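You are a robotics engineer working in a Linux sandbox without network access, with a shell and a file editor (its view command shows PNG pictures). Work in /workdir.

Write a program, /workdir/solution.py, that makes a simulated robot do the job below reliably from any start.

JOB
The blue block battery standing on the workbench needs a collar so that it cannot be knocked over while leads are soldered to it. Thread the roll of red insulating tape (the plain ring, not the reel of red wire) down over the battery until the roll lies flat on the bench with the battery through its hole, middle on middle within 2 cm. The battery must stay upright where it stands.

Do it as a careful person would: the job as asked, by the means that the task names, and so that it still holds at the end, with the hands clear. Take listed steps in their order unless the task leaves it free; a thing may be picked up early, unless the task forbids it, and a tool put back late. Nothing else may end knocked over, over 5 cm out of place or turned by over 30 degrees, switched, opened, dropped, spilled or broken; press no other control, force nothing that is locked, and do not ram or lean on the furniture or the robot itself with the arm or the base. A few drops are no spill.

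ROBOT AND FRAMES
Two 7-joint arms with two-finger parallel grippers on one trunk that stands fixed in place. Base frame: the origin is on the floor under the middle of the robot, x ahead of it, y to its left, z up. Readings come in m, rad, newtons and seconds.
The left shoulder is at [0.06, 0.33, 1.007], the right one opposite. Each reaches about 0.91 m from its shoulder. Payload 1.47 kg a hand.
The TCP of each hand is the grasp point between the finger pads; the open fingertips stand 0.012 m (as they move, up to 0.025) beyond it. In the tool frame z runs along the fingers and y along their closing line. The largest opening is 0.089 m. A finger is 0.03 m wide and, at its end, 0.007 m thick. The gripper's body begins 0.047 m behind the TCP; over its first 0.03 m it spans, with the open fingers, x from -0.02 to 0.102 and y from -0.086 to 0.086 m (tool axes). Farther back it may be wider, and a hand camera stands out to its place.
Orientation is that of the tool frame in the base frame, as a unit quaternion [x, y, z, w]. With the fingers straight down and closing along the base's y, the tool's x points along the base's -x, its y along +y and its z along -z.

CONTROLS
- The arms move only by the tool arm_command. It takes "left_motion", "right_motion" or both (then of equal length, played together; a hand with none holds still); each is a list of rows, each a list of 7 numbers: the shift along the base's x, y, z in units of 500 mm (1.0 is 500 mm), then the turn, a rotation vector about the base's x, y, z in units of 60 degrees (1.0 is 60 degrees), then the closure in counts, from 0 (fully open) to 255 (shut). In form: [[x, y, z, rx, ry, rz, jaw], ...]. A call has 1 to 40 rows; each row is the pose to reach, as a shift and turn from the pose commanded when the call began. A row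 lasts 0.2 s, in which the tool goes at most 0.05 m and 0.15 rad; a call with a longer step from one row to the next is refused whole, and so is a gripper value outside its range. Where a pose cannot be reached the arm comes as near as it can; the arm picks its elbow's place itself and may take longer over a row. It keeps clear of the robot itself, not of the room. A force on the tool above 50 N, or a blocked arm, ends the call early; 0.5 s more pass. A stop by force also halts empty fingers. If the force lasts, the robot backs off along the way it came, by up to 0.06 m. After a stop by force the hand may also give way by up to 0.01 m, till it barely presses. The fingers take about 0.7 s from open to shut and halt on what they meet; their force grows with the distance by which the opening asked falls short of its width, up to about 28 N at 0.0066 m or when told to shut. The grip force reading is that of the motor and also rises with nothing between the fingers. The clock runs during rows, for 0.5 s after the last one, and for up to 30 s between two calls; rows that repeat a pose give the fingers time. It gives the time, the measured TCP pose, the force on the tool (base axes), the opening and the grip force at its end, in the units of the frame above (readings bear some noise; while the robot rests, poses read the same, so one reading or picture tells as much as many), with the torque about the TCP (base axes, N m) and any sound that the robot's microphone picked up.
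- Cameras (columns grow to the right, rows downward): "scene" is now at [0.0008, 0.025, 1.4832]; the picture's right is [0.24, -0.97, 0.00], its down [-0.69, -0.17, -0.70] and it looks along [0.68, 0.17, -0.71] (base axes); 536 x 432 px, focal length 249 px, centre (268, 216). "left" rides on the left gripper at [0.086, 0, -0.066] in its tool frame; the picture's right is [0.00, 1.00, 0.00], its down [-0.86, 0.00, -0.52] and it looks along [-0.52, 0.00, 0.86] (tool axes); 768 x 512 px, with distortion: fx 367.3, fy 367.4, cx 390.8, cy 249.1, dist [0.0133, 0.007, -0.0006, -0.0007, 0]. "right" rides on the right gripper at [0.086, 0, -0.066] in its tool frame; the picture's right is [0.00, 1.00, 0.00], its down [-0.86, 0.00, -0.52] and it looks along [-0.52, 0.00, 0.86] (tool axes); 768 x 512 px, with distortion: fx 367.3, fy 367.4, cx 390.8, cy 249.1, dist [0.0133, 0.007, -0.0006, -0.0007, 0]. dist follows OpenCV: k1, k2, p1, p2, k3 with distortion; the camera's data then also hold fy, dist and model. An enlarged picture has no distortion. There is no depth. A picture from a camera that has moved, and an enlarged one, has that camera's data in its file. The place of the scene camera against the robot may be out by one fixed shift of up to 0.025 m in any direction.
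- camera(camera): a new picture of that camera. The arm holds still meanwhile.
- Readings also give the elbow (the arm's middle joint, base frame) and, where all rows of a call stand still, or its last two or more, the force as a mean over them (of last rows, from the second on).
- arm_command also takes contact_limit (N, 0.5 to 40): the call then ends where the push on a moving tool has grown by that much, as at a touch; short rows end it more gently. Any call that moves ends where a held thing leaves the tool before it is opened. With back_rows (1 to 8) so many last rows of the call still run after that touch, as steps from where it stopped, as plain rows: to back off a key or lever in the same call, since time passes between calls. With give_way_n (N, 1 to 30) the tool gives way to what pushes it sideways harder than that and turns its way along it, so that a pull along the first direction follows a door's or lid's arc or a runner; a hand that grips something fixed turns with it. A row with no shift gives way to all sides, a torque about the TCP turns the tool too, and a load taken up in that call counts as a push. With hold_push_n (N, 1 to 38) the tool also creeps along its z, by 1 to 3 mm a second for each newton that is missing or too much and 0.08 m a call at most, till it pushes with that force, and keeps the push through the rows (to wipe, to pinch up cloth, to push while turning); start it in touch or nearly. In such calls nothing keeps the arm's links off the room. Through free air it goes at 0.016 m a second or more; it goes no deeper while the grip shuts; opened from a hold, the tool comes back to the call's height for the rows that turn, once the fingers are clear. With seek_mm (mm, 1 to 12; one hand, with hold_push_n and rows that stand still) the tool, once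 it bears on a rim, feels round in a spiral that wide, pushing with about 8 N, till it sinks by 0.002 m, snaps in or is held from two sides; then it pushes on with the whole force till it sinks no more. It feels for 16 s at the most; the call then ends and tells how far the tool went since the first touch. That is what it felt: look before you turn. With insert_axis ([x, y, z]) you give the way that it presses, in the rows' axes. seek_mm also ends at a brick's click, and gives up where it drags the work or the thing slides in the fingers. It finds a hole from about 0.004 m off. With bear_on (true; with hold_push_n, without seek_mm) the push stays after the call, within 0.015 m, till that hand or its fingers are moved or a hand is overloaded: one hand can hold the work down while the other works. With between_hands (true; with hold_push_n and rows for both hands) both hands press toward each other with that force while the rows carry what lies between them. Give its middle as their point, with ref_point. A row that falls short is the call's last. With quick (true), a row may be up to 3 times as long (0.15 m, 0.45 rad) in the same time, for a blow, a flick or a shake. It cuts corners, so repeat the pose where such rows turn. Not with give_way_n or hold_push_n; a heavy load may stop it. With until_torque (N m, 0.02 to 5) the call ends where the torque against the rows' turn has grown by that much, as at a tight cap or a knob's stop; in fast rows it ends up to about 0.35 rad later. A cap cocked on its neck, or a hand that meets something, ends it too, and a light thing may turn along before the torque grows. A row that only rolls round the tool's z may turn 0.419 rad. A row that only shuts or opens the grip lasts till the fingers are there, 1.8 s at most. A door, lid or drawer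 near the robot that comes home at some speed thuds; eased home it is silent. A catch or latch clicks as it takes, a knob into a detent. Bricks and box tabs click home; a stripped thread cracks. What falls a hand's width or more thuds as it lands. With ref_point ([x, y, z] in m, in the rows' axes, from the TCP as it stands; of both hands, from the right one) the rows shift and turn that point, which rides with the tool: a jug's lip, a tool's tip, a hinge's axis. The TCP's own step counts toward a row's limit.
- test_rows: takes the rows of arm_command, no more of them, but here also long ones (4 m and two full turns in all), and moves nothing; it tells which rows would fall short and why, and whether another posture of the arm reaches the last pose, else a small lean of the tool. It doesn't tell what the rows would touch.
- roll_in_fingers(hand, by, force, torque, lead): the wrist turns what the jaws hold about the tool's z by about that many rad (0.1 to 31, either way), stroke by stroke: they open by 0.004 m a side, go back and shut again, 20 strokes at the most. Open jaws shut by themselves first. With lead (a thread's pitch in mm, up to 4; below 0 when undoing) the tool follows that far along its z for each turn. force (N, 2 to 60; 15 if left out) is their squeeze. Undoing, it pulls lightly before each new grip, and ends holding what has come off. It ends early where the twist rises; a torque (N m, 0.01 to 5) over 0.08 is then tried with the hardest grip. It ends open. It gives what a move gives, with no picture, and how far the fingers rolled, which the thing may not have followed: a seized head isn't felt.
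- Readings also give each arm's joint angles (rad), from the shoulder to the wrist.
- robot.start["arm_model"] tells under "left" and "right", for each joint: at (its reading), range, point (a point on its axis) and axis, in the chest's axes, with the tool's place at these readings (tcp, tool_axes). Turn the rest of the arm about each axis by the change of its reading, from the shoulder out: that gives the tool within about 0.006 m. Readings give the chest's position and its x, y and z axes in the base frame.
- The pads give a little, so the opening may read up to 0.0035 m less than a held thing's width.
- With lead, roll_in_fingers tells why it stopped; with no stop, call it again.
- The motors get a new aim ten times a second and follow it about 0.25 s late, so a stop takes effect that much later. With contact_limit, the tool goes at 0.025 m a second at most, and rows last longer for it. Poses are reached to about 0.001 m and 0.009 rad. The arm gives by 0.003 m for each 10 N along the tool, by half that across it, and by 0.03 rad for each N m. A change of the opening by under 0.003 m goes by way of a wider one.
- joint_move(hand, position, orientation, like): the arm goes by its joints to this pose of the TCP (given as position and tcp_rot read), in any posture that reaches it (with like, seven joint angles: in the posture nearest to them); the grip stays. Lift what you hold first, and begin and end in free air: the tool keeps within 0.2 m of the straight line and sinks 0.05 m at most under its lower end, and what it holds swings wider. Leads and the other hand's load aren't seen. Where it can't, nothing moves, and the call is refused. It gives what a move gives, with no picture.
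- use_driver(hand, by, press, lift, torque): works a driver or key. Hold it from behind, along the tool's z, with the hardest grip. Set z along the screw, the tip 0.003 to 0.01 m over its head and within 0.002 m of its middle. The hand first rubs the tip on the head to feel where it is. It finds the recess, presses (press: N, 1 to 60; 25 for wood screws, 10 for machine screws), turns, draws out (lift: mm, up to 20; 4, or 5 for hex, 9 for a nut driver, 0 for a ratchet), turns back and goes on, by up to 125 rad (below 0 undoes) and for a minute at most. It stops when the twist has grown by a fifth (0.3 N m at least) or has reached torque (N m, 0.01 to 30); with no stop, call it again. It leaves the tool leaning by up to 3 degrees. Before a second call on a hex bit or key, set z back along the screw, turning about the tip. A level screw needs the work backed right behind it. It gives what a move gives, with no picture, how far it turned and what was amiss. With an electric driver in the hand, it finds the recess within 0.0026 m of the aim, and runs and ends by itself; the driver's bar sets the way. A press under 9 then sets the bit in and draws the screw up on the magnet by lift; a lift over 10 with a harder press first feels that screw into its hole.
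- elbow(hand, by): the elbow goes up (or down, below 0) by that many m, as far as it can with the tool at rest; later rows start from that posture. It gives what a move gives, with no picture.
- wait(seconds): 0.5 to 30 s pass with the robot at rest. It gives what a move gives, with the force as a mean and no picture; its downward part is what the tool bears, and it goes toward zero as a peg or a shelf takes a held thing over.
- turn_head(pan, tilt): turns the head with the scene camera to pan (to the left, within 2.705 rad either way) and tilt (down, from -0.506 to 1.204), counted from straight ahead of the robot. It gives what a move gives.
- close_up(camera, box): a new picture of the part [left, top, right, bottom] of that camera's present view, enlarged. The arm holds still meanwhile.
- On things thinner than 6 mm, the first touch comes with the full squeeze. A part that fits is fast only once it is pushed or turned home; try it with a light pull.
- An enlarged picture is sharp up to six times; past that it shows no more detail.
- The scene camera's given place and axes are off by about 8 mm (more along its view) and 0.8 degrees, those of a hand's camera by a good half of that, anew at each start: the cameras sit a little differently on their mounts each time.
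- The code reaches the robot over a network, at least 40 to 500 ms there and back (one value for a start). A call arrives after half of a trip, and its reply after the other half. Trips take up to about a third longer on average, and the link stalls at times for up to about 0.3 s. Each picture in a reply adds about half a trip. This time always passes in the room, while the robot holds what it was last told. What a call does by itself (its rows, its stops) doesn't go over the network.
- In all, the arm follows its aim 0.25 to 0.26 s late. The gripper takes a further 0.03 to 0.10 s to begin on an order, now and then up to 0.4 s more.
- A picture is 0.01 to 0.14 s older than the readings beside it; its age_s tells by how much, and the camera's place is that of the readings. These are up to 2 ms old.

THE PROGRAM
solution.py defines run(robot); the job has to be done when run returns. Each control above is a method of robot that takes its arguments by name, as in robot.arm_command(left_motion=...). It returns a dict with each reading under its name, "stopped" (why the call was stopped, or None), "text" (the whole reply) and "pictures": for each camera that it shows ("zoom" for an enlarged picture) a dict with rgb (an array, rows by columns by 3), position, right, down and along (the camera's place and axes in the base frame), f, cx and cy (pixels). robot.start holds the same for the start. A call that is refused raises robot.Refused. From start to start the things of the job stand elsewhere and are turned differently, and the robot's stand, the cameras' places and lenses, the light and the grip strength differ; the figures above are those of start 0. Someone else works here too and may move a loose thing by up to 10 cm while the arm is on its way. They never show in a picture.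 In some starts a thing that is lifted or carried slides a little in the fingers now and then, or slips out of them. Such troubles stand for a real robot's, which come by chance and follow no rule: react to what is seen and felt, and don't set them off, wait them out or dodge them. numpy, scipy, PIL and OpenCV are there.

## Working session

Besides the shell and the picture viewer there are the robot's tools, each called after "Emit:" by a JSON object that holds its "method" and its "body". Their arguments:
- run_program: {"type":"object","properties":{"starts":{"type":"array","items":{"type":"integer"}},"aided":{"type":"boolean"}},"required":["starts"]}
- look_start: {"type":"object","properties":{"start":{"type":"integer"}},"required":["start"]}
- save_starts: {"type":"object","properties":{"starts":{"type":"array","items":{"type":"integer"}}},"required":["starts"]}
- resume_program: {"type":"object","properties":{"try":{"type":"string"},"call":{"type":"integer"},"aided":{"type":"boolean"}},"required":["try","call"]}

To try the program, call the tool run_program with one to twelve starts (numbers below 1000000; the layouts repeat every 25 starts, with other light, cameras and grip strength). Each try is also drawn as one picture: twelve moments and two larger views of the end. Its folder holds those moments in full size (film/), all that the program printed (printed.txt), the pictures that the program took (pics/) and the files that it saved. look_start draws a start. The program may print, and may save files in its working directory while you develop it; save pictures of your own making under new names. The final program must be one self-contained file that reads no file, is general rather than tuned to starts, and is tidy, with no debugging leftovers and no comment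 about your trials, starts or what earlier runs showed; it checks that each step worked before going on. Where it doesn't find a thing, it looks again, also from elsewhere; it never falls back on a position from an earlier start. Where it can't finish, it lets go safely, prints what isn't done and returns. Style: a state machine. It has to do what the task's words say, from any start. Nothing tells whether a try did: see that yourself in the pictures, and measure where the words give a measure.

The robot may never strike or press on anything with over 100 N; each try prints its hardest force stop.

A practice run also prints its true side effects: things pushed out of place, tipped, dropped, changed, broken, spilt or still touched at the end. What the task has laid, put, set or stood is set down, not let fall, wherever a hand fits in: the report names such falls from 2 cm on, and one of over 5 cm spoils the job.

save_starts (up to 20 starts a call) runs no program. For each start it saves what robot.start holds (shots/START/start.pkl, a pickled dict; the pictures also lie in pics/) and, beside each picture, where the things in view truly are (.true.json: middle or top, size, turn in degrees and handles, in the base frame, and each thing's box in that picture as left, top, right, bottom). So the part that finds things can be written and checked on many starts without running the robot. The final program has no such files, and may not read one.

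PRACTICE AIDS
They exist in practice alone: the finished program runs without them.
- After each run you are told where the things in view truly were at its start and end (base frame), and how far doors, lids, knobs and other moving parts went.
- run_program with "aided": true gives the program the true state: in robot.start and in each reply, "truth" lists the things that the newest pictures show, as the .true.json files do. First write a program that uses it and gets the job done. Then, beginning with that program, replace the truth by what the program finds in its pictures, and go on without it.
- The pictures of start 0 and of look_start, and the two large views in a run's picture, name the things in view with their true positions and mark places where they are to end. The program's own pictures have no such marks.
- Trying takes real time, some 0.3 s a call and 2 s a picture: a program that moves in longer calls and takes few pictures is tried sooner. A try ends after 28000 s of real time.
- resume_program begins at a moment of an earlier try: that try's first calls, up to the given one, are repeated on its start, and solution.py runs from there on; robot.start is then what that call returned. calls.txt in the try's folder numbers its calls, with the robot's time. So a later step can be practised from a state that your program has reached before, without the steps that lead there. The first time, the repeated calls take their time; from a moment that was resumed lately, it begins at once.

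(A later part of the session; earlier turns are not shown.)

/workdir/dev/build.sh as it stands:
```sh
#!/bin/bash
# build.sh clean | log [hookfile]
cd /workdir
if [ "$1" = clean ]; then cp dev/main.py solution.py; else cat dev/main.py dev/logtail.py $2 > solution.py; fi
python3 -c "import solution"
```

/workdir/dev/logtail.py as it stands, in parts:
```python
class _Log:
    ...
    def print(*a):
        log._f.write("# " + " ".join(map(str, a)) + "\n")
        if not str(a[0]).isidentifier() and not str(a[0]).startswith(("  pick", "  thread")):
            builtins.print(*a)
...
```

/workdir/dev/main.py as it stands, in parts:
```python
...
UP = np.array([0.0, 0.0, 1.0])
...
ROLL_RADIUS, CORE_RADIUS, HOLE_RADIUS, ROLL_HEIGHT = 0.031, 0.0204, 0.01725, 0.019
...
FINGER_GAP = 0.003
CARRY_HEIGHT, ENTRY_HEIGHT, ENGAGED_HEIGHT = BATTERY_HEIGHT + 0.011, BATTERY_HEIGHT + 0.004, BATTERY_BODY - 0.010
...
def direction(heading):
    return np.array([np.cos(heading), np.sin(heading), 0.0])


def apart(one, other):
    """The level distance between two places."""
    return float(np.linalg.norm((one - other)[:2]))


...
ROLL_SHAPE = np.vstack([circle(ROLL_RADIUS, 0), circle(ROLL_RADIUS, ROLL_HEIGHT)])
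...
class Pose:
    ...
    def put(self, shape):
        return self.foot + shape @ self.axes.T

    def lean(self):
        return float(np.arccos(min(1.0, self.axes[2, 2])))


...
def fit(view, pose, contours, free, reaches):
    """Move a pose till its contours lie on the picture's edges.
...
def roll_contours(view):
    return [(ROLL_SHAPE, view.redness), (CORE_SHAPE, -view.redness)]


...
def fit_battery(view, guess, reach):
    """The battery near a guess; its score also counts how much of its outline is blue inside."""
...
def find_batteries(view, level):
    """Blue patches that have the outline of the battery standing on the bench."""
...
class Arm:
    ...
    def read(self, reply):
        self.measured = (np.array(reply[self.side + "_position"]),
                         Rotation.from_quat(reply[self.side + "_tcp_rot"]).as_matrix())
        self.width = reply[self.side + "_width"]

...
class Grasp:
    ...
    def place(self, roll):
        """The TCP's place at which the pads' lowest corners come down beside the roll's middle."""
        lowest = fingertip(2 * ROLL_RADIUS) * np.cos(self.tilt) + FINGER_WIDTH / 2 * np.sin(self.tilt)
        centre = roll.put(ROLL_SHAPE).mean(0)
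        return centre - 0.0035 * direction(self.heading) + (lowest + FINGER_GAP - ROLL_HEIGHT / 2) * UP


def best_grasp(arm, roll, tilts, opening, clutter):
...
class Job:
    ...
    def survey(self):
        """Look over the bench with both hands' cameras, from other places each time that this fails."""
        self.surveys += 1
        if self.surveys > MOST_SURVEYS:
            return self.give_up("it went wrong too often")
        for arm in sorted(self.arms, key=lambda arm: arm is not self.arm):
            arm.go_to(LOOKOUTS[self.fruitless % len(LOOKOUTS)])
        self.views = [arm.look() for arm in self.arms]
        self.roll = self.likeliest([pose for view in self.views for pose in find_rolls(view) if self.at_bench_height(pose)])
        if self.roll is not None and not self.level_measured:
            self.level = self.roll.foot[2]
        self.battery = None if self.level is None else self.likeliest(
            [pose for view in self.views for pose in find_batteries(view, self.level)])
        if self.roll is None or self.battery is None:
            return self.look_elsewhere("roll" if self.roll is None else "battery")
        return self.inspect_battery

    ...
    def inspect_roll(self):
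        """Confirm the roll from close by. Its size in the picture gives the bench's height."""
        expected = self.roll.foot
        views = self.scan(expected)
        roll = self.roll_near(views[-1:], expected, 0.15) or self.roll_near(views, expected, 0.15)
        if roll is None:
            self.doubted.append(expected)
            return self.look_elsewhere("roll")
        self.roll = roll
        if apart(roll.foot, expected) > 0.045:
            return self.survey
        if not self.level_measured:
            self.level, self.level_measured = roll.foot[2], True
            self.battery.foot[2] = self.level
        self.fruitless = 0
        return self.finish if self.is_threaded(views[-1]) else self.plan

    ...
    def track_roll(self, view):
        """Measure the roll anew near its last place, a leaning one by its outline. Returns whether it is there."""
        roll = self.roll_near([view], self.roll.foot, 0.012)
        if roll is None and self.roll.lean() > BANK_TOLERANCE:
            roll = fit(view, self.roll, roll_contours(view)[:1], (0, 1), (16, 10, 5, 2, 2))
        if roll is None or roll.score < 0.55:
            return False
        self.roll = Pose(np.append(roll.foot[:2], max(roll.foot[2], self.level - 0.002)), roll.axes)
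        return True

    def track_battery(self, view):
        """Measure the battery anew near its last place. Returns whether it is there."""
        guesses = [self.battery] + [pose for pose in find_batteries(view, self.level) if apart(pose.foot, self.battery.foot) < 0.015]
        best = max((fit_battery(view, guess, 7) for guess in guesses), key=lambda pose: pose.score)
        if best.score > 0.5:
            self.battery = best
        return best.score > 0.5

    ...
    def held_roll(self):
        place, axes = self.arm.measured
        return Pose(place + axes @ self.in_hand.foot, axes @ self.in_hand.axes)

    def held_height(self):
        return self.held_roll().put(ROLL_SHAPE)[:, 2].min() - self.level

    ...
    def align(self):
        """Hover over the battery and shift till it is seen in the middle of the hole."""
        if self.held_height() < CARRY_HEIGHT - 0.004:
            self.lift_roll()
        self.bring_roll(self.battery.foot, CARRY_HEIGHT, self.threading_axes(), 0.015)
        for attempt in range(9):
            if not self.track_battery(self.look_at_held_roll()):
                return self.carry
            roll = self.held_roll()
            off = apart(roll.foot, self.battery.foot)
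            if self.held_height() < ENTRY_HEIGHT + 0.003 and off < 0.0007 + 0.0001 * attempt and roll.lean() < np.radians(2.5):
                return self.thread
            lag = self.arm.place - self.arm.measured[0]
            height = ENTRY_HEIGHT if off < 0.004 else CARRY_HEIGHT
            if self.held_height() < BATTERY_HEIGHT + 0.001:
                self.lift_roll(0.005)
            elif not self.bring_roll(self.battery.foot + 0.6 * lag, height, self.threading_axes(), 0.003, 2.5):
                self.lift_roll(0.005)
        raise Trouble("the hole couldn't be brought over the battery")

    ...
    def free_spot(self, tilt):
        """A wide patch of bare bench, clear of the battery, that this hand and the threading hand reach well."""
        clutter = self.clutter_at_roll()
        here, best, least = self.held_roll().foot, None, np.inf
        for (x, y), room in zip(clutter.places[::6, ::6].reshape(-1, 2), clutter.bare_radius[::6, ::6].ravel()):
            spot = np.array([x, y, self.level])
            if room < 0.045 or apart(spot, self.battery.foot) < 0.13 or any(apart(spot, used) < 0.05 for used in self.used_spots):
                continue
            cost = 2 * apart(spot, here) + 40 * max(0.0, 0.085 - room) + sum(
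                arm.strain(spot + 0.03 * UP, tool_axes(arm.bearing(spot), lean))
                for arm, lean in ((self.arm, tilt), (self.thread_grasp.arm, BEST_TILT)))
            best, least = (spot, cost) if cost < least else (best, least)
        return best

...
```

View /tmp/m.png

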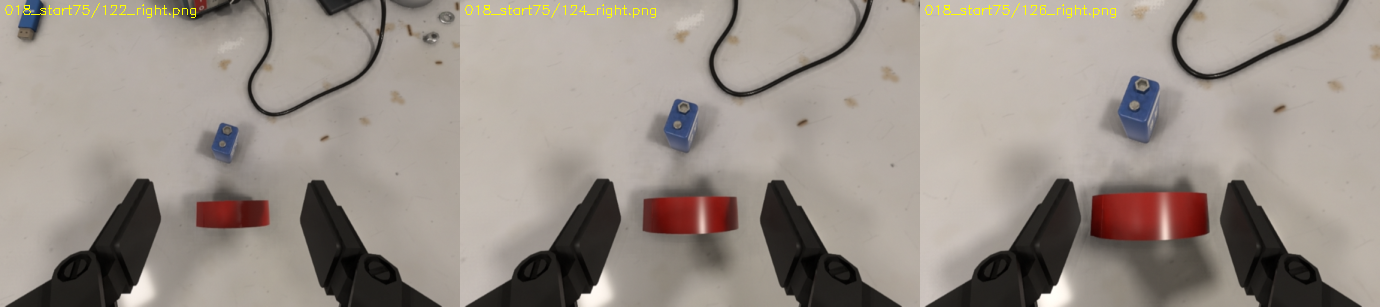

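```bash
cd /workdir && python3 - <<'EOF'
p='dev/main.py'
s=open(p).read()
s=s.replace("roll = fit(view, self.roll, roll_contours(view)[:1], (0, 1), (16, 10, 5, 2, 2))","roll = fit(view, self.roll, roll_contours(view)[:1], (0, 1, 2, 5), (16, 10, 5, 3, 2, 2))")
s=s.replace('''    def lean(self):
''','''    def bottom(self, shape):
        return float(self.put(shape)[:, 2].min())

    def lean(self):
''')
s=s.replace("            self.level = self.roll.foot[2]\n","            self.level = self.roll.bottom(ROLL_SHAPE)\n")
s=s.replace("self.level, self.level_measured = roll.foot[2], True","self.level, self.level_measured = roll.bottom(ROLL_SHAPE), True")
s=s.replace("return self.held_roll().put(ROLL_SHAPE)[:, 2].min() - self.level","return self.held_roll().bottom(ROLL_SHAPE) - self.level")
open(p,'w').write(s)
EOF
dev/build.sh log
```

```text
(no output)
```

Emit:
{"method": "resume_program", "body": {"try": "017_start75", "call": 67}}

```text
start 75: the program ran to its end; ended at 191 s after 74 calls; force stops 0; side effects: tape tipped; picture: runs/019_start75/film.png
truly, at the start (base frame, m): insulating tape middle [0.76, -0.125, 0.809], turned 166.0 degrees; white workbench top top [1.16, -0.155, 0.8], turned -45.0 degrees; block battery middle [0.771, -0.027, 0.824], turned 0.0 degrees; black spare board middle [0.559, 0.212, 0.804], turned -71.0 degrees; stub aerial middle [0.717, 0.269, 0.804], turned 59.0 degrees; usb extender middle [0.728, 0.306, 0.804], turned 28.0 degrees
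truly, at the end (base frame, m): 
truly, parts that move: soldering station switch turns from -10 (shut) to 10 (open) degrees: -10 at the start, -10 to -10 on the way, -10 at the end; heat dial turns from -125 (shut) to 125 (open) degrees: -125 at the start, -125 to -125 on the way, -125 at the end
  trouble: the roll slipped out of the fingers
  middles 1.2 mm apart, the roll 1.8 mm over the bench
Done: the roll of tape lies flat on the bench round the upright battery.
```

```bash
cd /workdir && grep "^#" runs/019_start75/log.txt | grep -v "battery True" | cut -c1-110 | tr '\n' ';' | sed 's/# //g' | cut -c1-2600; echo; grep -A14 -m1 "# grip" runs/019_start75/log.txt | cut -c1-130
```

```text
survey;inspect_battery;inspect_roll;plan;  pick right h 18 t 45 cost 0.0;  thread right h 23 t 45 cost 0.0;  roll [0.725, -0.0489, 0.8282] lean 90 score 0.90 detour True;approach;grip;  trouble: the roll slipped out of the fingers;recover;withdraw;survey;inspect_battery;inspect_roll;plan;  pick left h -35 t 45 cost 0.0;  thread left h -27 t 45 cost 0.0;  roll [0.6427, -0.0801, 0.799] lean 0 score 1.00 detour False;approach;grip;  in hand [-17.4, -0.2, 22.7] lean 44.5 side -0.5;carry;  in hand [-17.3, -0.8, 22.9] lean 44.3 side -0.6;align;  in hand [-17.6, 0.2, 22.9] lean 44.5 side -1.0;  in hand [-17.3, -0.1, 22.6] lean 44.4 side -1.0;thread;  in hand [-17.2, 0.1, 23.0] lean 44.6 side -0.8;release;  middles 1.2 mm apart, the roll 1.8 mm over the bench;finish;withdraw;Done: the roll of tape lies flat on the bench round the upright battery.;shifts [([-1.2, -1.5, 2.1], 0.43), ([2.0, 4.1, -5.3], 0.4)] level 0.7971304644322312;

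# grip
27 arm_command right t=126.2 rows=4 lim=None p=[0.7104, -0.0539, 0.849] F=[-0.6, 0.5, -1.0] w=0.062 g=21.2 q=[0.574, 0.663, -0.215
28 arm_command right t=127.6 rows=4 lim=None p=[0.711, -0.0544, 0.9064] F=[0.2, -0.1, 0.3] w=0.0479 g=2.3 q=[0.548, 0.538, -0.182,
#   trouble: the roll slipped out of the fingers
# recover
# withdraw
29 arm_command right t=129.5 rows=4 lim=None p=[0.711, -0.0542, 0.9064] F=[0.2, -0.1, 0.2] w=0.0724 g=0.1 q=[0.548, 0.539, -0.182,
30 arm_command right t=131.0 rows=4 lim=None p=[0.7116, -0.0541, 0.9574] F=[-0.1, -1.1, 0.8] w=0.0724 g=0.1 q=[0.524, 0.445, -0.14
31 arm_command right t=132.6 rows=4 lim=None p=[0.7115, -0.0538, 0.9575] F=[0.4, 0.0, -0.1] w=0.0888 g=0.0 q=[0.524, 0.445, -0.147
32 joint_move right t=134.8 rows=0 lim=None p=[0.4999, -0.2802, 1.1168] F=[-0.4, 0.7, -0.7] w=0.0888 g=0.0 q=[0.34, -0.707, -0.222
# survey
33 joint_move left t=136.4 rows=0 lim=None p=[0.5002, 0.28, 1.1173] F=[-0.4, 0.3, -0.1] w=0.089 g=0.1 q=[0.342, -0.707, -0.223, 2.
34 camera left
35 camera right
# inspect_battery
```

View /workdir/runs/019_start75/film.png

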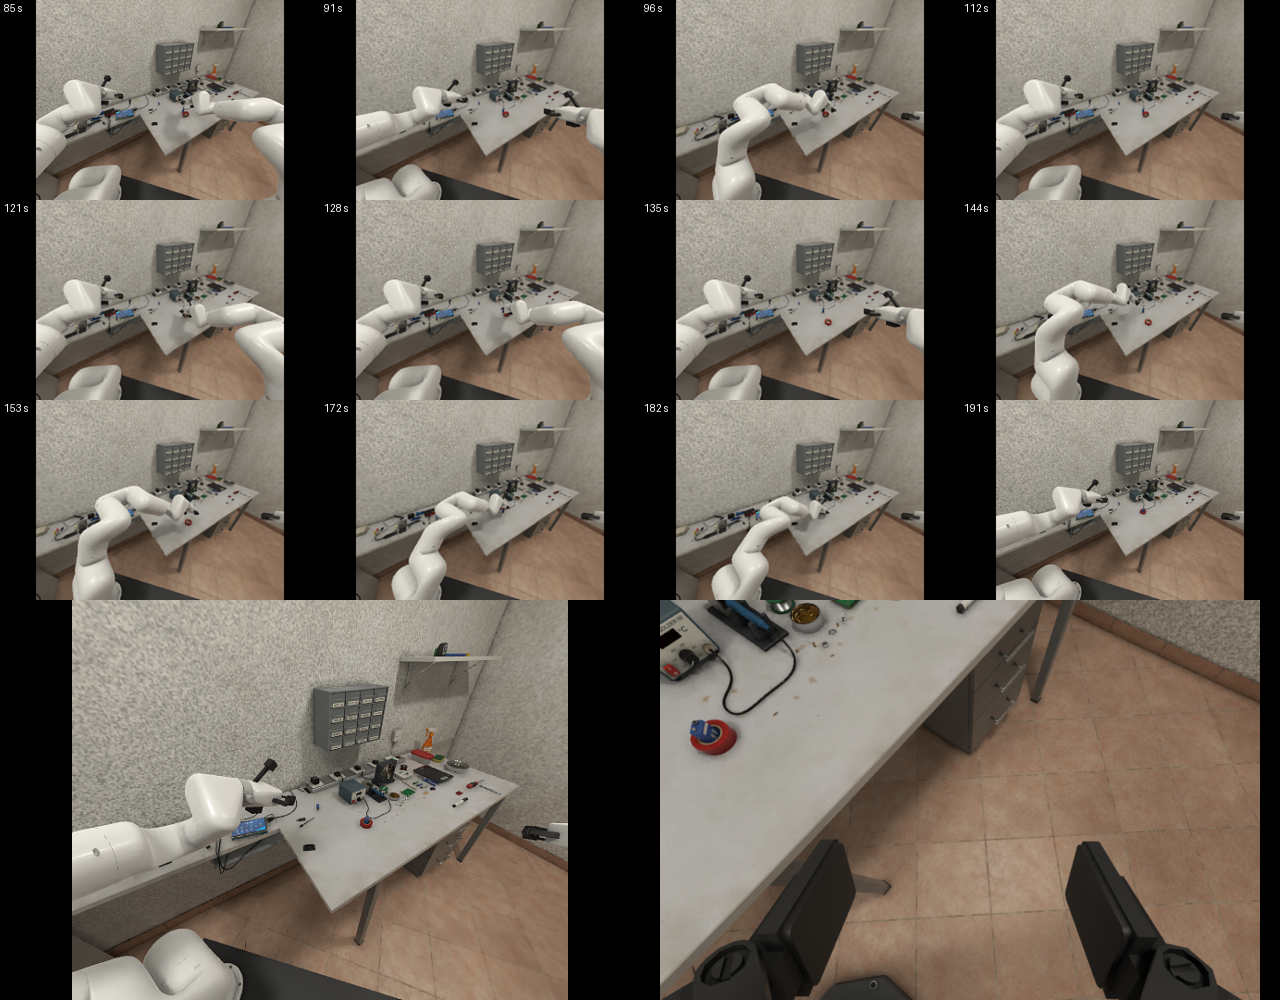

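```bash
cd /workdir && python3 - <<'EOF'
p='dev/main.py'
s=open(p).read()
s=s.replace('''        centre = roll.put(ROLL_SHAPE).mean(0)
        return centre - 0.0035 * direction(self.heading) + (lowest + FINGER_GAP - ROLL_HEIGHT / 2) * UP
''','''        centre = roll.put(ROLL_SHAPE).mean(0)
        depth = min(centre[2] - roll.bottom(ROLL_SHAPE) - FINGER_GAP, 0.014)
        return centre - 0.0035 * direction(self.heading) + (lowest - depth) * UP
''')
open(p,'w').write(s)
EOF
dev/build.sh log
```

```text
(no output)
```

Emit:
{"method": "resume_program", "body": {"try": "017_start75", "call": 67}}

```text
start 75: the program ran to its end; ended at 240 s after 110 calls; force stops 0; side effects: none; picture: runs/020_start75/film.png
truly, at the start (base frame, m): insulating tape middle [0.76, -0.125, 0.809], turned 166.0 degrees; white workbench top top [1.16, -0.155, 0.8], turned -45.0 degrees; block battery middle [0.771, -0.027, 0.824], turned 0.0 degrees; black spare board middle [0.559, 0.212, 0.804], turned -71.0 degrees; stub aerial middle [0.717, 0.269, 0.804], turned 59.0 degrees; usb extender middle [0.728, 0.306, 0.804], turned 28.0 degrees
truly, at the end (base frame, m): insulating tape middle [0.773, -0.028, 0.809], turned -169.0 degrees; white workbench top top [1.16, -0.155, 0.8], turned -45.0 degrees; block battery middle [0.772, -0.027, 0.824], turned 0.0 degrees; black spare board middle [0.559, 0.212, 0.804], turned -71.0 degrees; usb extender middle [0.728, 0.306, 0.804], turned 28.0 degrees; touch display middle [0.608, 0.526, 0.808], turned 32.0 degrees
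truly, parts that move: soldering station switch turns from -10 (shut) to 10 (open) degrees: -10 at the start, -10 to -10 on the way, -10 at the end; heat dial turns from -125 (shut) to 125 (open) degrees: -125 at the start, -125 to -125 on the way, -125 at the end
  trouble: the roll isn't seen in the fingers
  trouble: the roll slipped out of the fingers
  trouble: the roll slipped out of the fingers
  middles 1.4 mm apart, the roll 1.8 mm over the bench
Done: the roll of tape lies flat on the bench round the upright battery.
```

```bash
cd /workdir && grep "^#" runs/020_start75/log.txt | grep -v "battery True" | cut -c1-110 | tr '\n' ';' | sed 's/# //g' | cut -c1-2600; echo; grep -A14 "# grip" runs/020_start75/log.txt | cut -c1-130 | head -50; ls runs/020_start75/pics | grep png | tr '\n' ' ' | cut -c1-500
```

```text
survey;inspect_battery;inspect_roll;plan;  pick right h 18 t 45 cost 0.0;  thread left h -27 t 45 cost 0.0;  roll [0.7247, -0.0483, 0.828] lean 90 score 0.90 detour True;approach;grip;  trouble: the roll isn't seen in the fingers;set_aside;  trouble: the roll slipped out of the fingers;recover;withdraw;survey;inspect_battery;inspect_roll;plan;  pick left h -35 t 45 cost 0.0;  thread left h -27 t 45 cost 0.0;  roll [0.6482, -0.085, 0.7987] lean 0 score 1.00 detour False;approach;grip;  in hand [-16.7, -0.2, 21.9] lean 44.5 side -0.6;carry;  trouble: the roll slipped out of the fingers;recover;withdraw;survey;inspect_battery;inspect_roll;plan;  pick left h -30 t 45 cost 0.0;  thread left h -27 t 45 cost 0.0;  roll [0.6691, -0.0227, 0.799] lean 0 score 1.00 detour False;approach;grip;  in hand [-17.7, -0.3, 22.7] lean 44.5 side -0.4;carry;  in hand [-17.8, 0.4, 22.7] lean 44.4 side -0.6;align;  in hand [-17.6, -0.3, 22.4] lean 44.5 side -0.9;  in hand [-17.5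, -0.2, 22.6] lean 44.6 side -0.9;thread;  in hand [-17.9, -0.3, 22.5] lean 44.6 side -0.8;release;  middles 1.4 mm apart, the roll 1.8 mm over the bench;finish;withdraw;Done: the roll of tape lies flat on the bench round the upright battery.;shifts [([-1.2, -1.5, 2.1], 0.43), ([2.0, 4.1, -5.3], 0.4)] level 0.7969592284900541;

# grip
27 arm_command right t=121.4 rows=4 lim=None p=[0.7105, -0.0535, 0.8417] F=[-0.4, -0.4, -0.7] w=0.062 g=20.8 q=[0.572, 0.681, -0.2
28 arm_command right t=122.9 rows=4 lim=None p=[0.7113, -0.0545, 0.8988] F=[0.1, 0.5, -1.0] w=0.062 g=21.0 q=[0.546, 0.555, -0.182
29 camera right
#   trouble: the roll isn't seen in the fingers
# set_aside
30 arm_command right t=126.5 rows=10 lim=None p=[0.6521, -0.0839, 0.8983] F=[-0.1, -0.9, -0.9] w=0.062 g=20.7 q=[0.319, 0.513, 0.0
31 arm_command right t=130.3 rows=18 lim=3.0 p=[0.6527, -0.0834, 0.8448] F=[0.2, 0.4, 4.0] w=0.0445 g=1.0 q=[0.323, 0.586, 0.086, 
#   trouble: the roll slipped out of the fingers
# recover
# withdraw
32 arm_command right t=132.1 rows=4 lim=None p=[0.6521, -0.0835, 0.8439] F=[0.5, -0.3, 0.0] w=0.0724 g=0.1 q=[0.323, 0.585, 0.086,
33 arm_command right t=134.1 rows=7 lim=None p=[0.6517, -0.0829, 0.9566] F=[0.2, -0.2, -0.5] w=0.0724 g=0.1 q=[0.318, 0.461, 0.098
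34 arm_command right t=135.8 rows=4 lim=None p=[0.6519, -0.0832, 0.9562] F=[0.1, 0.8, -0.4] w=0.0887 g=0.1 q=[0.318, 0.461, 0.098,
35 joint_move right t=138.0 rows=0 lim=None p=[0.4998, -0.2804, 1.1167] F=[-0.8, 1.2, -0.1] w=0.0887 g=0.0 q=[0.346, -0.709, -0.22
--
# grip
60 arm_command left t=171.9 rows=4 lim=None p=[0.6453, -0.082, 0.8268] F=[-0.4, -0.6, 0.0] w=0.0603 g=20.6 q=[0.618, 0.728, -0.009
61 arm_command left t=173.5 rows=4 lim=None p=[0.6441, -0.0818, 0.8833] F=[0.7, 0.1, 0.0] w=0.0603 g=21.3 q=[0.613, 0.599, -0.002,
62 camera left
#   in hand [-16.7, -0.2, 21.9] lean 44.5 side -0.6
# carry
63 arm_command left t=176.1 rows=6 lim=None p=[0.6793, 0.0172, 0.8849] F=[0.6, 0.2, -0.3] w=0.044 g=0.0 q=[0.459, 0.543, 0.005, 1.
#   trouble: the roll slipped out of the fingers
# recover
# withdraw
64 arm_command left t=178.0 rows=4 lim=None p=[0.6792, 0.0171, 0.885] F=[-0.1, 0.3, 0.1] w=0.0722 g=0.0 q=[0.459, 0.541, 0.005, 1.
65 arm_command left t=179.7 rows=5 lim=None p=[0.68, 0.0182, 0.9572] F=[-0.3, 0.4, 0.2] w=0.0722 g=0.0 q=[0.445, 0.403, 0.021, 1.9
66 arm_command left t=181.3 rows=4 lim=None p=[0.6801, 0.0182, 0.9571] F=[-0.3, 0.5, -0.3] w=0.0888 g=0.1 q=[0.445, 0.403, 0.019, 
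67 joint_move left t=183.6 rows=0 lim=None p=[0.4999, 0.2805, 1.117] F=[-0.5, 0.5, 0.2] w=0.0888 g=0.1 q=[0.347, -0.709, -0.23, 2.
# survey
--
# grip
92 arm_command left t=214.5 rows=4 lim=None p=[0.6649, -0.0209, 0.8274] F=[0.4, 0.5, 0.2] w=0.0612 g=21.1 q=[0.531, 0.686, -0.009,
93 arm_command left t=215.9 rows=4 lim=None p=[0.6654, -0.0203, 0.8833] F=[-0.6, -1.1, 0.1] w=0.0612 g=21.2 q=[0.524, 0.56, -0.002
94 camera left
#   in hand [-17.7, -0.3, 22.7] lean 44.5 side -0.4
# carry
95 arm_command left t=217.4 rows=2 lim=None p=[0.6654, -0.0202, 0.8855] F=[0.2, -0.6, -0.7] w=0.0612 g=21.5 q=[0.524, 0.555, -0.00
96 arm_command left t=218.9 rows=3 lim=None p=[0.6797, 0.0202, 0.8868] F=[0.4, -0.1, -0.6] w=0.0612 g=20.5 q=[0.456, 0.534, 0.005,
97 camera left
#   in hand [-17.8, 0.4, 22.7] lean 44.4 side -0.6
#   battery True score 0.95 at [0.7736, -0.0273] off [ 91.1 -45.6]
# align
98 arm_command left t=221.5 rows=8 lim=None p=[0.7702, -0.0254, 0.8857] F=[-0.6, -0.2, -0.1] w=0.0612 g=21.0 q=[0.454, 0.834, 0.01
99 camera left
#   in hand [-17.6, -0.3, 22.4] lean 44.5 side -0.9
086_left.png 087_right.png 091_left.png 094_left.png 096_left.png 098_left.png 101_left.png 103_left.png 109_right.png 112_right.png 114_right.png 118_right.png 128_left.png 129_right.png 133_left.png 135_left.png 138_left.png 140_left.png 142_left.png 144_left.png 149_left.png 151_left.png 154_left.png 157_left.png 165_left.png 166_right.png 170_left.png 172_left.png 174_left.png 176_left.png 178_left.png 181_left.png 185_left.png 187_left.png 190_left.png 193_left.png 196_left.png 198_left.png
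```

```bash
cd /workdir && python3 - <<'EOF'
import re,ast
s=open('dev/main.py').read()
t=ast.parse(s)
names=set()
for n in ast.walk(t):
    if isinstance(n,(ast.FunctionDef,ast.ClassDef)): names.add(n.name)
    if isinstance(n,ast.Name) and isinstance(n.ctx,ast.Store): names.add(n.id)
    if isinstance(n,ast.Attribute) and isinstance(n.ctx,ast.Store): names.add(n.attr)
for n in sorted(names):
    if len(re.findall(r'\b'+re.escape(n)+r'\b',s))<2: print('once',n)
print(max(len(l) for l in s.splitlines()), [i+1 for i,l in enumerate(s.splitlines()) if len(l)>125])
EOF
python3 -m pyflakes dev/main.py 2>&1 | head; grep -n "#" dev/main.py | cut -c1-150; dev/build.sh clean
```

```text
133 [701, 871, 925]
python3.13: No module named pyflakes
17:# The two things.
22:# The robot.
28:# The way of working. Heights are those of the roll's underside over the bench.
38:SCAN_STEPS = ((0.08, 0.07), (0.08, -0.07), (0.0, 0.0))  # the camera's place: back and sideways from the thing
39:# Poses of the left hand: the TCP from its shoulder, heading and tilt. They are mirrored for the right hand.
54:# ---------------------------------------------------------------- shapes
138:# ---------------------------------------------------------------- seeing
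397:# ---------------------------------------------------------------- moving
510:    bank: float = 0.0  # a turn about the heading
539:# ---------------------------------------------------------------- the job
550:        self.level, self.level_measured = None, False  # the bench's height
551:        self.roll = self.battery = None  # their poses on the bench
552:        self.in_hand = None  # the held roll's pose in the tool frame
554:        self.detour = False  # whether the roll is to be laid down and gripped anew before it is threaded
555:        self.extra_gap = 0.0  # the fingers stay this much higher once they have met something
591:    # -- finding the things
714:    # -- planning
742:    # -- picking the roll up
767:    # -- the roll in the hand
825:    # -- threading
917:    # -- setting the roll down elsewhere, and starting over
```

```bash
cd /workdir && python3 - <<'EOF'
p='dev/main.py'
s=open(p).read()
s=s.replace('''        guesses = [self.battery] + [pose for pose in find_batteries(view, self.level) if apart(pose.foot, self.battery.foot) < 0.015]
        best = max((fit_battery(view, guess, 7) for guess in guesses), key=lambda pose: pose.score)
''','''        near = [pose for pose in find_batteries(view, self.level) if apart(pose.foot, self.battery.foot) < 0.015]
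        best = max((fit_battery(view, guess, 7) for guess in [self.battery] + near), key=lambda pose: pose.score)
''')
s=s.replace('''            if self.held_height() < ENTRY_HEIGHT + 0.003 and off < 0.0007 + 0.0001 * attempt and roll.lean() < np.radians(2.5):
''','''            centred = off < 0.0007 + 0.0001 * attempt and roll.lean() < np.radians(2.5)
            if centred and self.held_height() < ENTRY_HEIGHT + 0.003:
''')
s=s.replace('''            if room < 0.045 or apart(spot, self.battery.foot) < 0.13 or any(apart(spot, used) < 0.05 for used in self.used_spots):
''','''            used = any(apart(spot, other) < 0.05 for other in self.used_spots)
            if used or room < 0.045 or apart(spot, self.battery.foot) < 0.13:
''')
open(p,'w').write(s)
EOF
dev/build.sh clean; sed -n 539,730p solution.py
```

```text
# ---------------------------------------------------------------- the job

class Job:
    """The state machine. Each state is a method that returns the next one, or None at the end."""

    DETOUR_COST = 5.0

    def __init__(self, robot):
        self.robot = robot
        self.arms = [Arm(robot, "left"), Arm(robot, "right")]
        self.level, self.level_measured = None, False  # the bench's height
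        self.roll = self.battery = None  # their poses on the bench
        self.in_hand = None  # the held roll's pose in the tool frame
        self.pick_grasp = self.thread_grasp = None
        self.detour = False  # whether the roll is to be laid down and gripped anew before it is threaded
        self.extra_gap = 0.0  # the fingers stay this much higher once they have met something
        self.views, self.doubted, self.used_spots = [], [], []
        self.surveys = self.fruitless = self.jams = 0
        self.done = False
        self.reason = "too many steps were needed"

    def run(self):
        state = self.survey
        for _ in range(MOST_STEPS):
            state = self.attempt(state)
            if state is None:
                break
        if self.holding():
            self.attempt(self.set_aside)
        if self.holding():
            self.attempt(self.put_down)
        self.attempt(self.withdraw)
        if self.done:
            print("Done: the roll of tape lies flat on the bench round the upright battery.")
        else:
            print(f"Not done: the roll of tape doesn't lie round the battery; {self.reason}.")

    def attempt(self, state):
        print(state.__name__)
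        try:
            return state()
        except (Trouble, self.robot.Refused) as trouble:
            print(f"  trouble: {trouble}")
            return self.set_aside if self.holding() else self.recover

    def give_up(self, reason):
        self.reason = reason

    def holding(self):
        return self.in_hand is not None and self.arm.grips_roll()

    # -- finding the things

    def survey(self):
        """Look over the bench with both hands' cameras, from other places each time that this fails."""
        self.surveys += 1
        if self.surveys > MOST_SURVEYS:
            return self.give_up("it went wrong too often")
        for arm in sorted(self.arms, key=lambda arm: arm is not self.arm):
            arm.go_to(LOOKOUTS[self.fruitless % len(LOOKOUTS)])
        self.views = [arm.look() for arm in self.arms]
        self.roll = self.likeliest([pose for view in self.views for pose in find_rolls(view) if self.at_bench_height(pose)])
        if self.roll is not None and not self.level_measured:
            self.level = self.roll.bottom(ROLL_SHAPE)
        self.battery = None if self.level is None else self.likeliest(
            [pose for view in self.views for pose in find_batteries(view, self.level)])
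        if self.roll is None or self.battery is None:
            return self.look_elsewhere("roll" if self.roll is None else "battery")
        return self.inspect_battery

    def look_elsewhere(self, name):
        self.fruitless += 1
        return self.survey if self.fruitless < 2 * len(LOOKOUTS) else self.give_up(f"the {name} wasn't found")

    def at_bench_height(self, pose):
        if self.level_measured:
            return -0.03 < pose.foot[2] - self.level < 0.08
        return -0.45 < pose.foot[2] - self.arm.shoulder[2] < 0.0

    def likeliest(self, poses):
        """The sighting within reach with the best support from all pictures; places found wanting count less."""
        def support(pose):
            agreed = sum(other.score for other in poses if apart(other.foot, pose.foot) < 0.03)
            doubts = sum(apart(place, pose.foot) < 0.03 for place in self.doubted)
            return (agreed + pose.score) * 0.2 ** doubts
        near = [pose for pose in poses if min(apart(pose.foot, arm.shoulder) for arm in self.arms) < 0.93]
        return max(near, key=support, default=None)

    def take_arm(self, arm):
        """Make this the working arm and get the other out of its way."""
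        other, = (each for each in self.arms if each is not arm)
        other.go_to(REST)
        self.arm = arm

    def scan(self, foot):
        """Pictures of a place from three sides, by the arm best placed for the whole job; the last from above."""
        def strain(arm, place):
            return arm.strain(place + 0.03 * UP, tool_axes(arm.bearing(place), BEST_TILT))

        def cost(arm):
            return (min(strain(arm, foot), 100 + apart(foot, arm.shoulder))
                    + sum(min(strain(arm, pose.foot), 10) for pose in (self.roll, self.battery)))

        self.take_arm(min(self.arms, key=cost))
        heading = self.arm.bearing(foot)
        axes = tool_axes(heading, SCAN_TILT)
        over = np.append((foot - axes @ CAMERA_IN_TOOL)[:2], self.level + SCAN_HEIGHT)
        views = []
        for back, side in SCAN_STEPS:
            self.arm.swing(over - back * direction(heading) + side * axes[:, 1], axes)
            views.append(self.arm.look())
        self.views += views
        return views

    def inspect_battery(self):
        """Confirm the battery from close by: it must stand at one place in pictures from different sides."""
        expected = self.battery.foot
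        views = self.scan(expected)
        seen = [pose for view in views for pose in find_batteries(view, self.level)]
        sure = [pose for pose in find_batteries(views[-1], self.level)
                if pose.score > 0.6 and sum(apart(pose.foot, other.foot) < 0.012 for other in seen) > 1]
        if not sure:
            self.doubted.append(expected)
            return self.look_elsewhere("battery")
        self.battery = max(sure, key=lambda pose: pose.score)
        return self.survey if apart(self.battery.foot, expected) > 0.03 else self.inspect_roll

    def inspect_roll(self):
        """Confirm the roll from close by. Its size in the picture gives the bench's height."""
        expected = self.roll.foot
        views = self.scan(expected)
        roll = self.roll_near(views[-1:], expected, 0.15) or self.roll_near(views, expected, 0.15)
        if roll is None:
            self.doubted.append(expected)
            return self.look_elsewhere("roll")
        self.roll = roll
        if apart(roll.foot, expected) > 0.045:
            return self.survey
        if not self.level_measured:
            self.level, self.level_measured = roll.bottom(ROLL_SHAPE), True
            self.battery.foot[2] = self.level
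        self.fruitless = 0
        return self.finish if self.is_threaded(views[-1]) else self.plan

    def roll_near(self, views, place, radius):
        rolls = [pose for view in views for pose in find_rolls(view)
                 if apart(pose.foot, place) < radius and self.at_bench_height(pose)]
        return max(rolls, key=lambda pose: pose.score, default=None)

    def track_roll(self, view):
        """Measure the roll anew near its last place, a leaning one by its outline. Returns whether it is there."""
        roll = self.roll_near([view], self.roll.foot, 0.012)
        if roll is None and self.roll.lean() > BANK_TOLERANCE:
            roll = fit(view, self.roll, roll_contours(view)[:1], (0, 1, 2, 5), (16, 10, 5, 3, 2, 2))
        if roll is None or roll.score < 0.55:
            return False
        self.roll = Pose(np.append(roll.foot[:2], max(roll.foot[2], self.level - 0.002)), roll.axes)
        return True

    def track_battery(self, view):
        """Measure the battery anew near its last place. Returns whether it is there."""
        near = [pose for pose in find_batteries(view, self.level) if apart(pose.foot, self.battery.foot) < 0.015]
        best = max((fit_battery(view, guess, 7) for guess in [self.battery] + near), key=lambda pose: pose.score)
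        if best.score > 0.5:
            self.battery = best
        return best.score > 0.5

    def is_threaded(self, view):
        if apart(self.roll.foot, self.battery.foot) > 0.015 or not self.track_battery(view):
            return False
        off, raised = apart(self.roll.foot, self.battery.foot), self.roll.foot[2] - self.level
        print(f"  middles {1000 * off:.1f} mm apart, the roll {1000 * raised:.1f} mm over the bench")
        return off < 0.009 and raised < 0.005

    # -- planning

    def clutter_at_roll(self):
        return Clutter(self.views, self.level, [(self.roll.foot, ROLL_RADIUS + 0.007)],
                       [(self.battery.foot, BATTERY_LENGTH / 2 + 0.002, BATTERY_HEIGHT + 0.004)])

    def clutter_at_battery(self):
        return Clutter(self.views, self.level, [(self.roll.foot, ROLL_RADIUS + 0.007), (self.battery.foot, ROLL_RADIUS)])

    def threading_grasp(self, arm, tilt, clutter):
        return best_grasp(arm, Pose(self.battery.foot, np.eye(3)), [tilt], RELEASE_OPENING, clutter)

    def plan(self):
        """Choose hand, tilt and headings. If no one grip serves at both ends, the roll goes by a free spot."""
        at_roll, at_battery = self.clutter_at_roll(), self.clutter_at_battery()
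        pairs = [(best_grasp(arm, self.roll, [tilt], PICK_OPENING, at_roll), self.threading_grasp(arm, tilt, at_battery))
                 for arm in self.arms for tilt in THREADING_TILTS]
```

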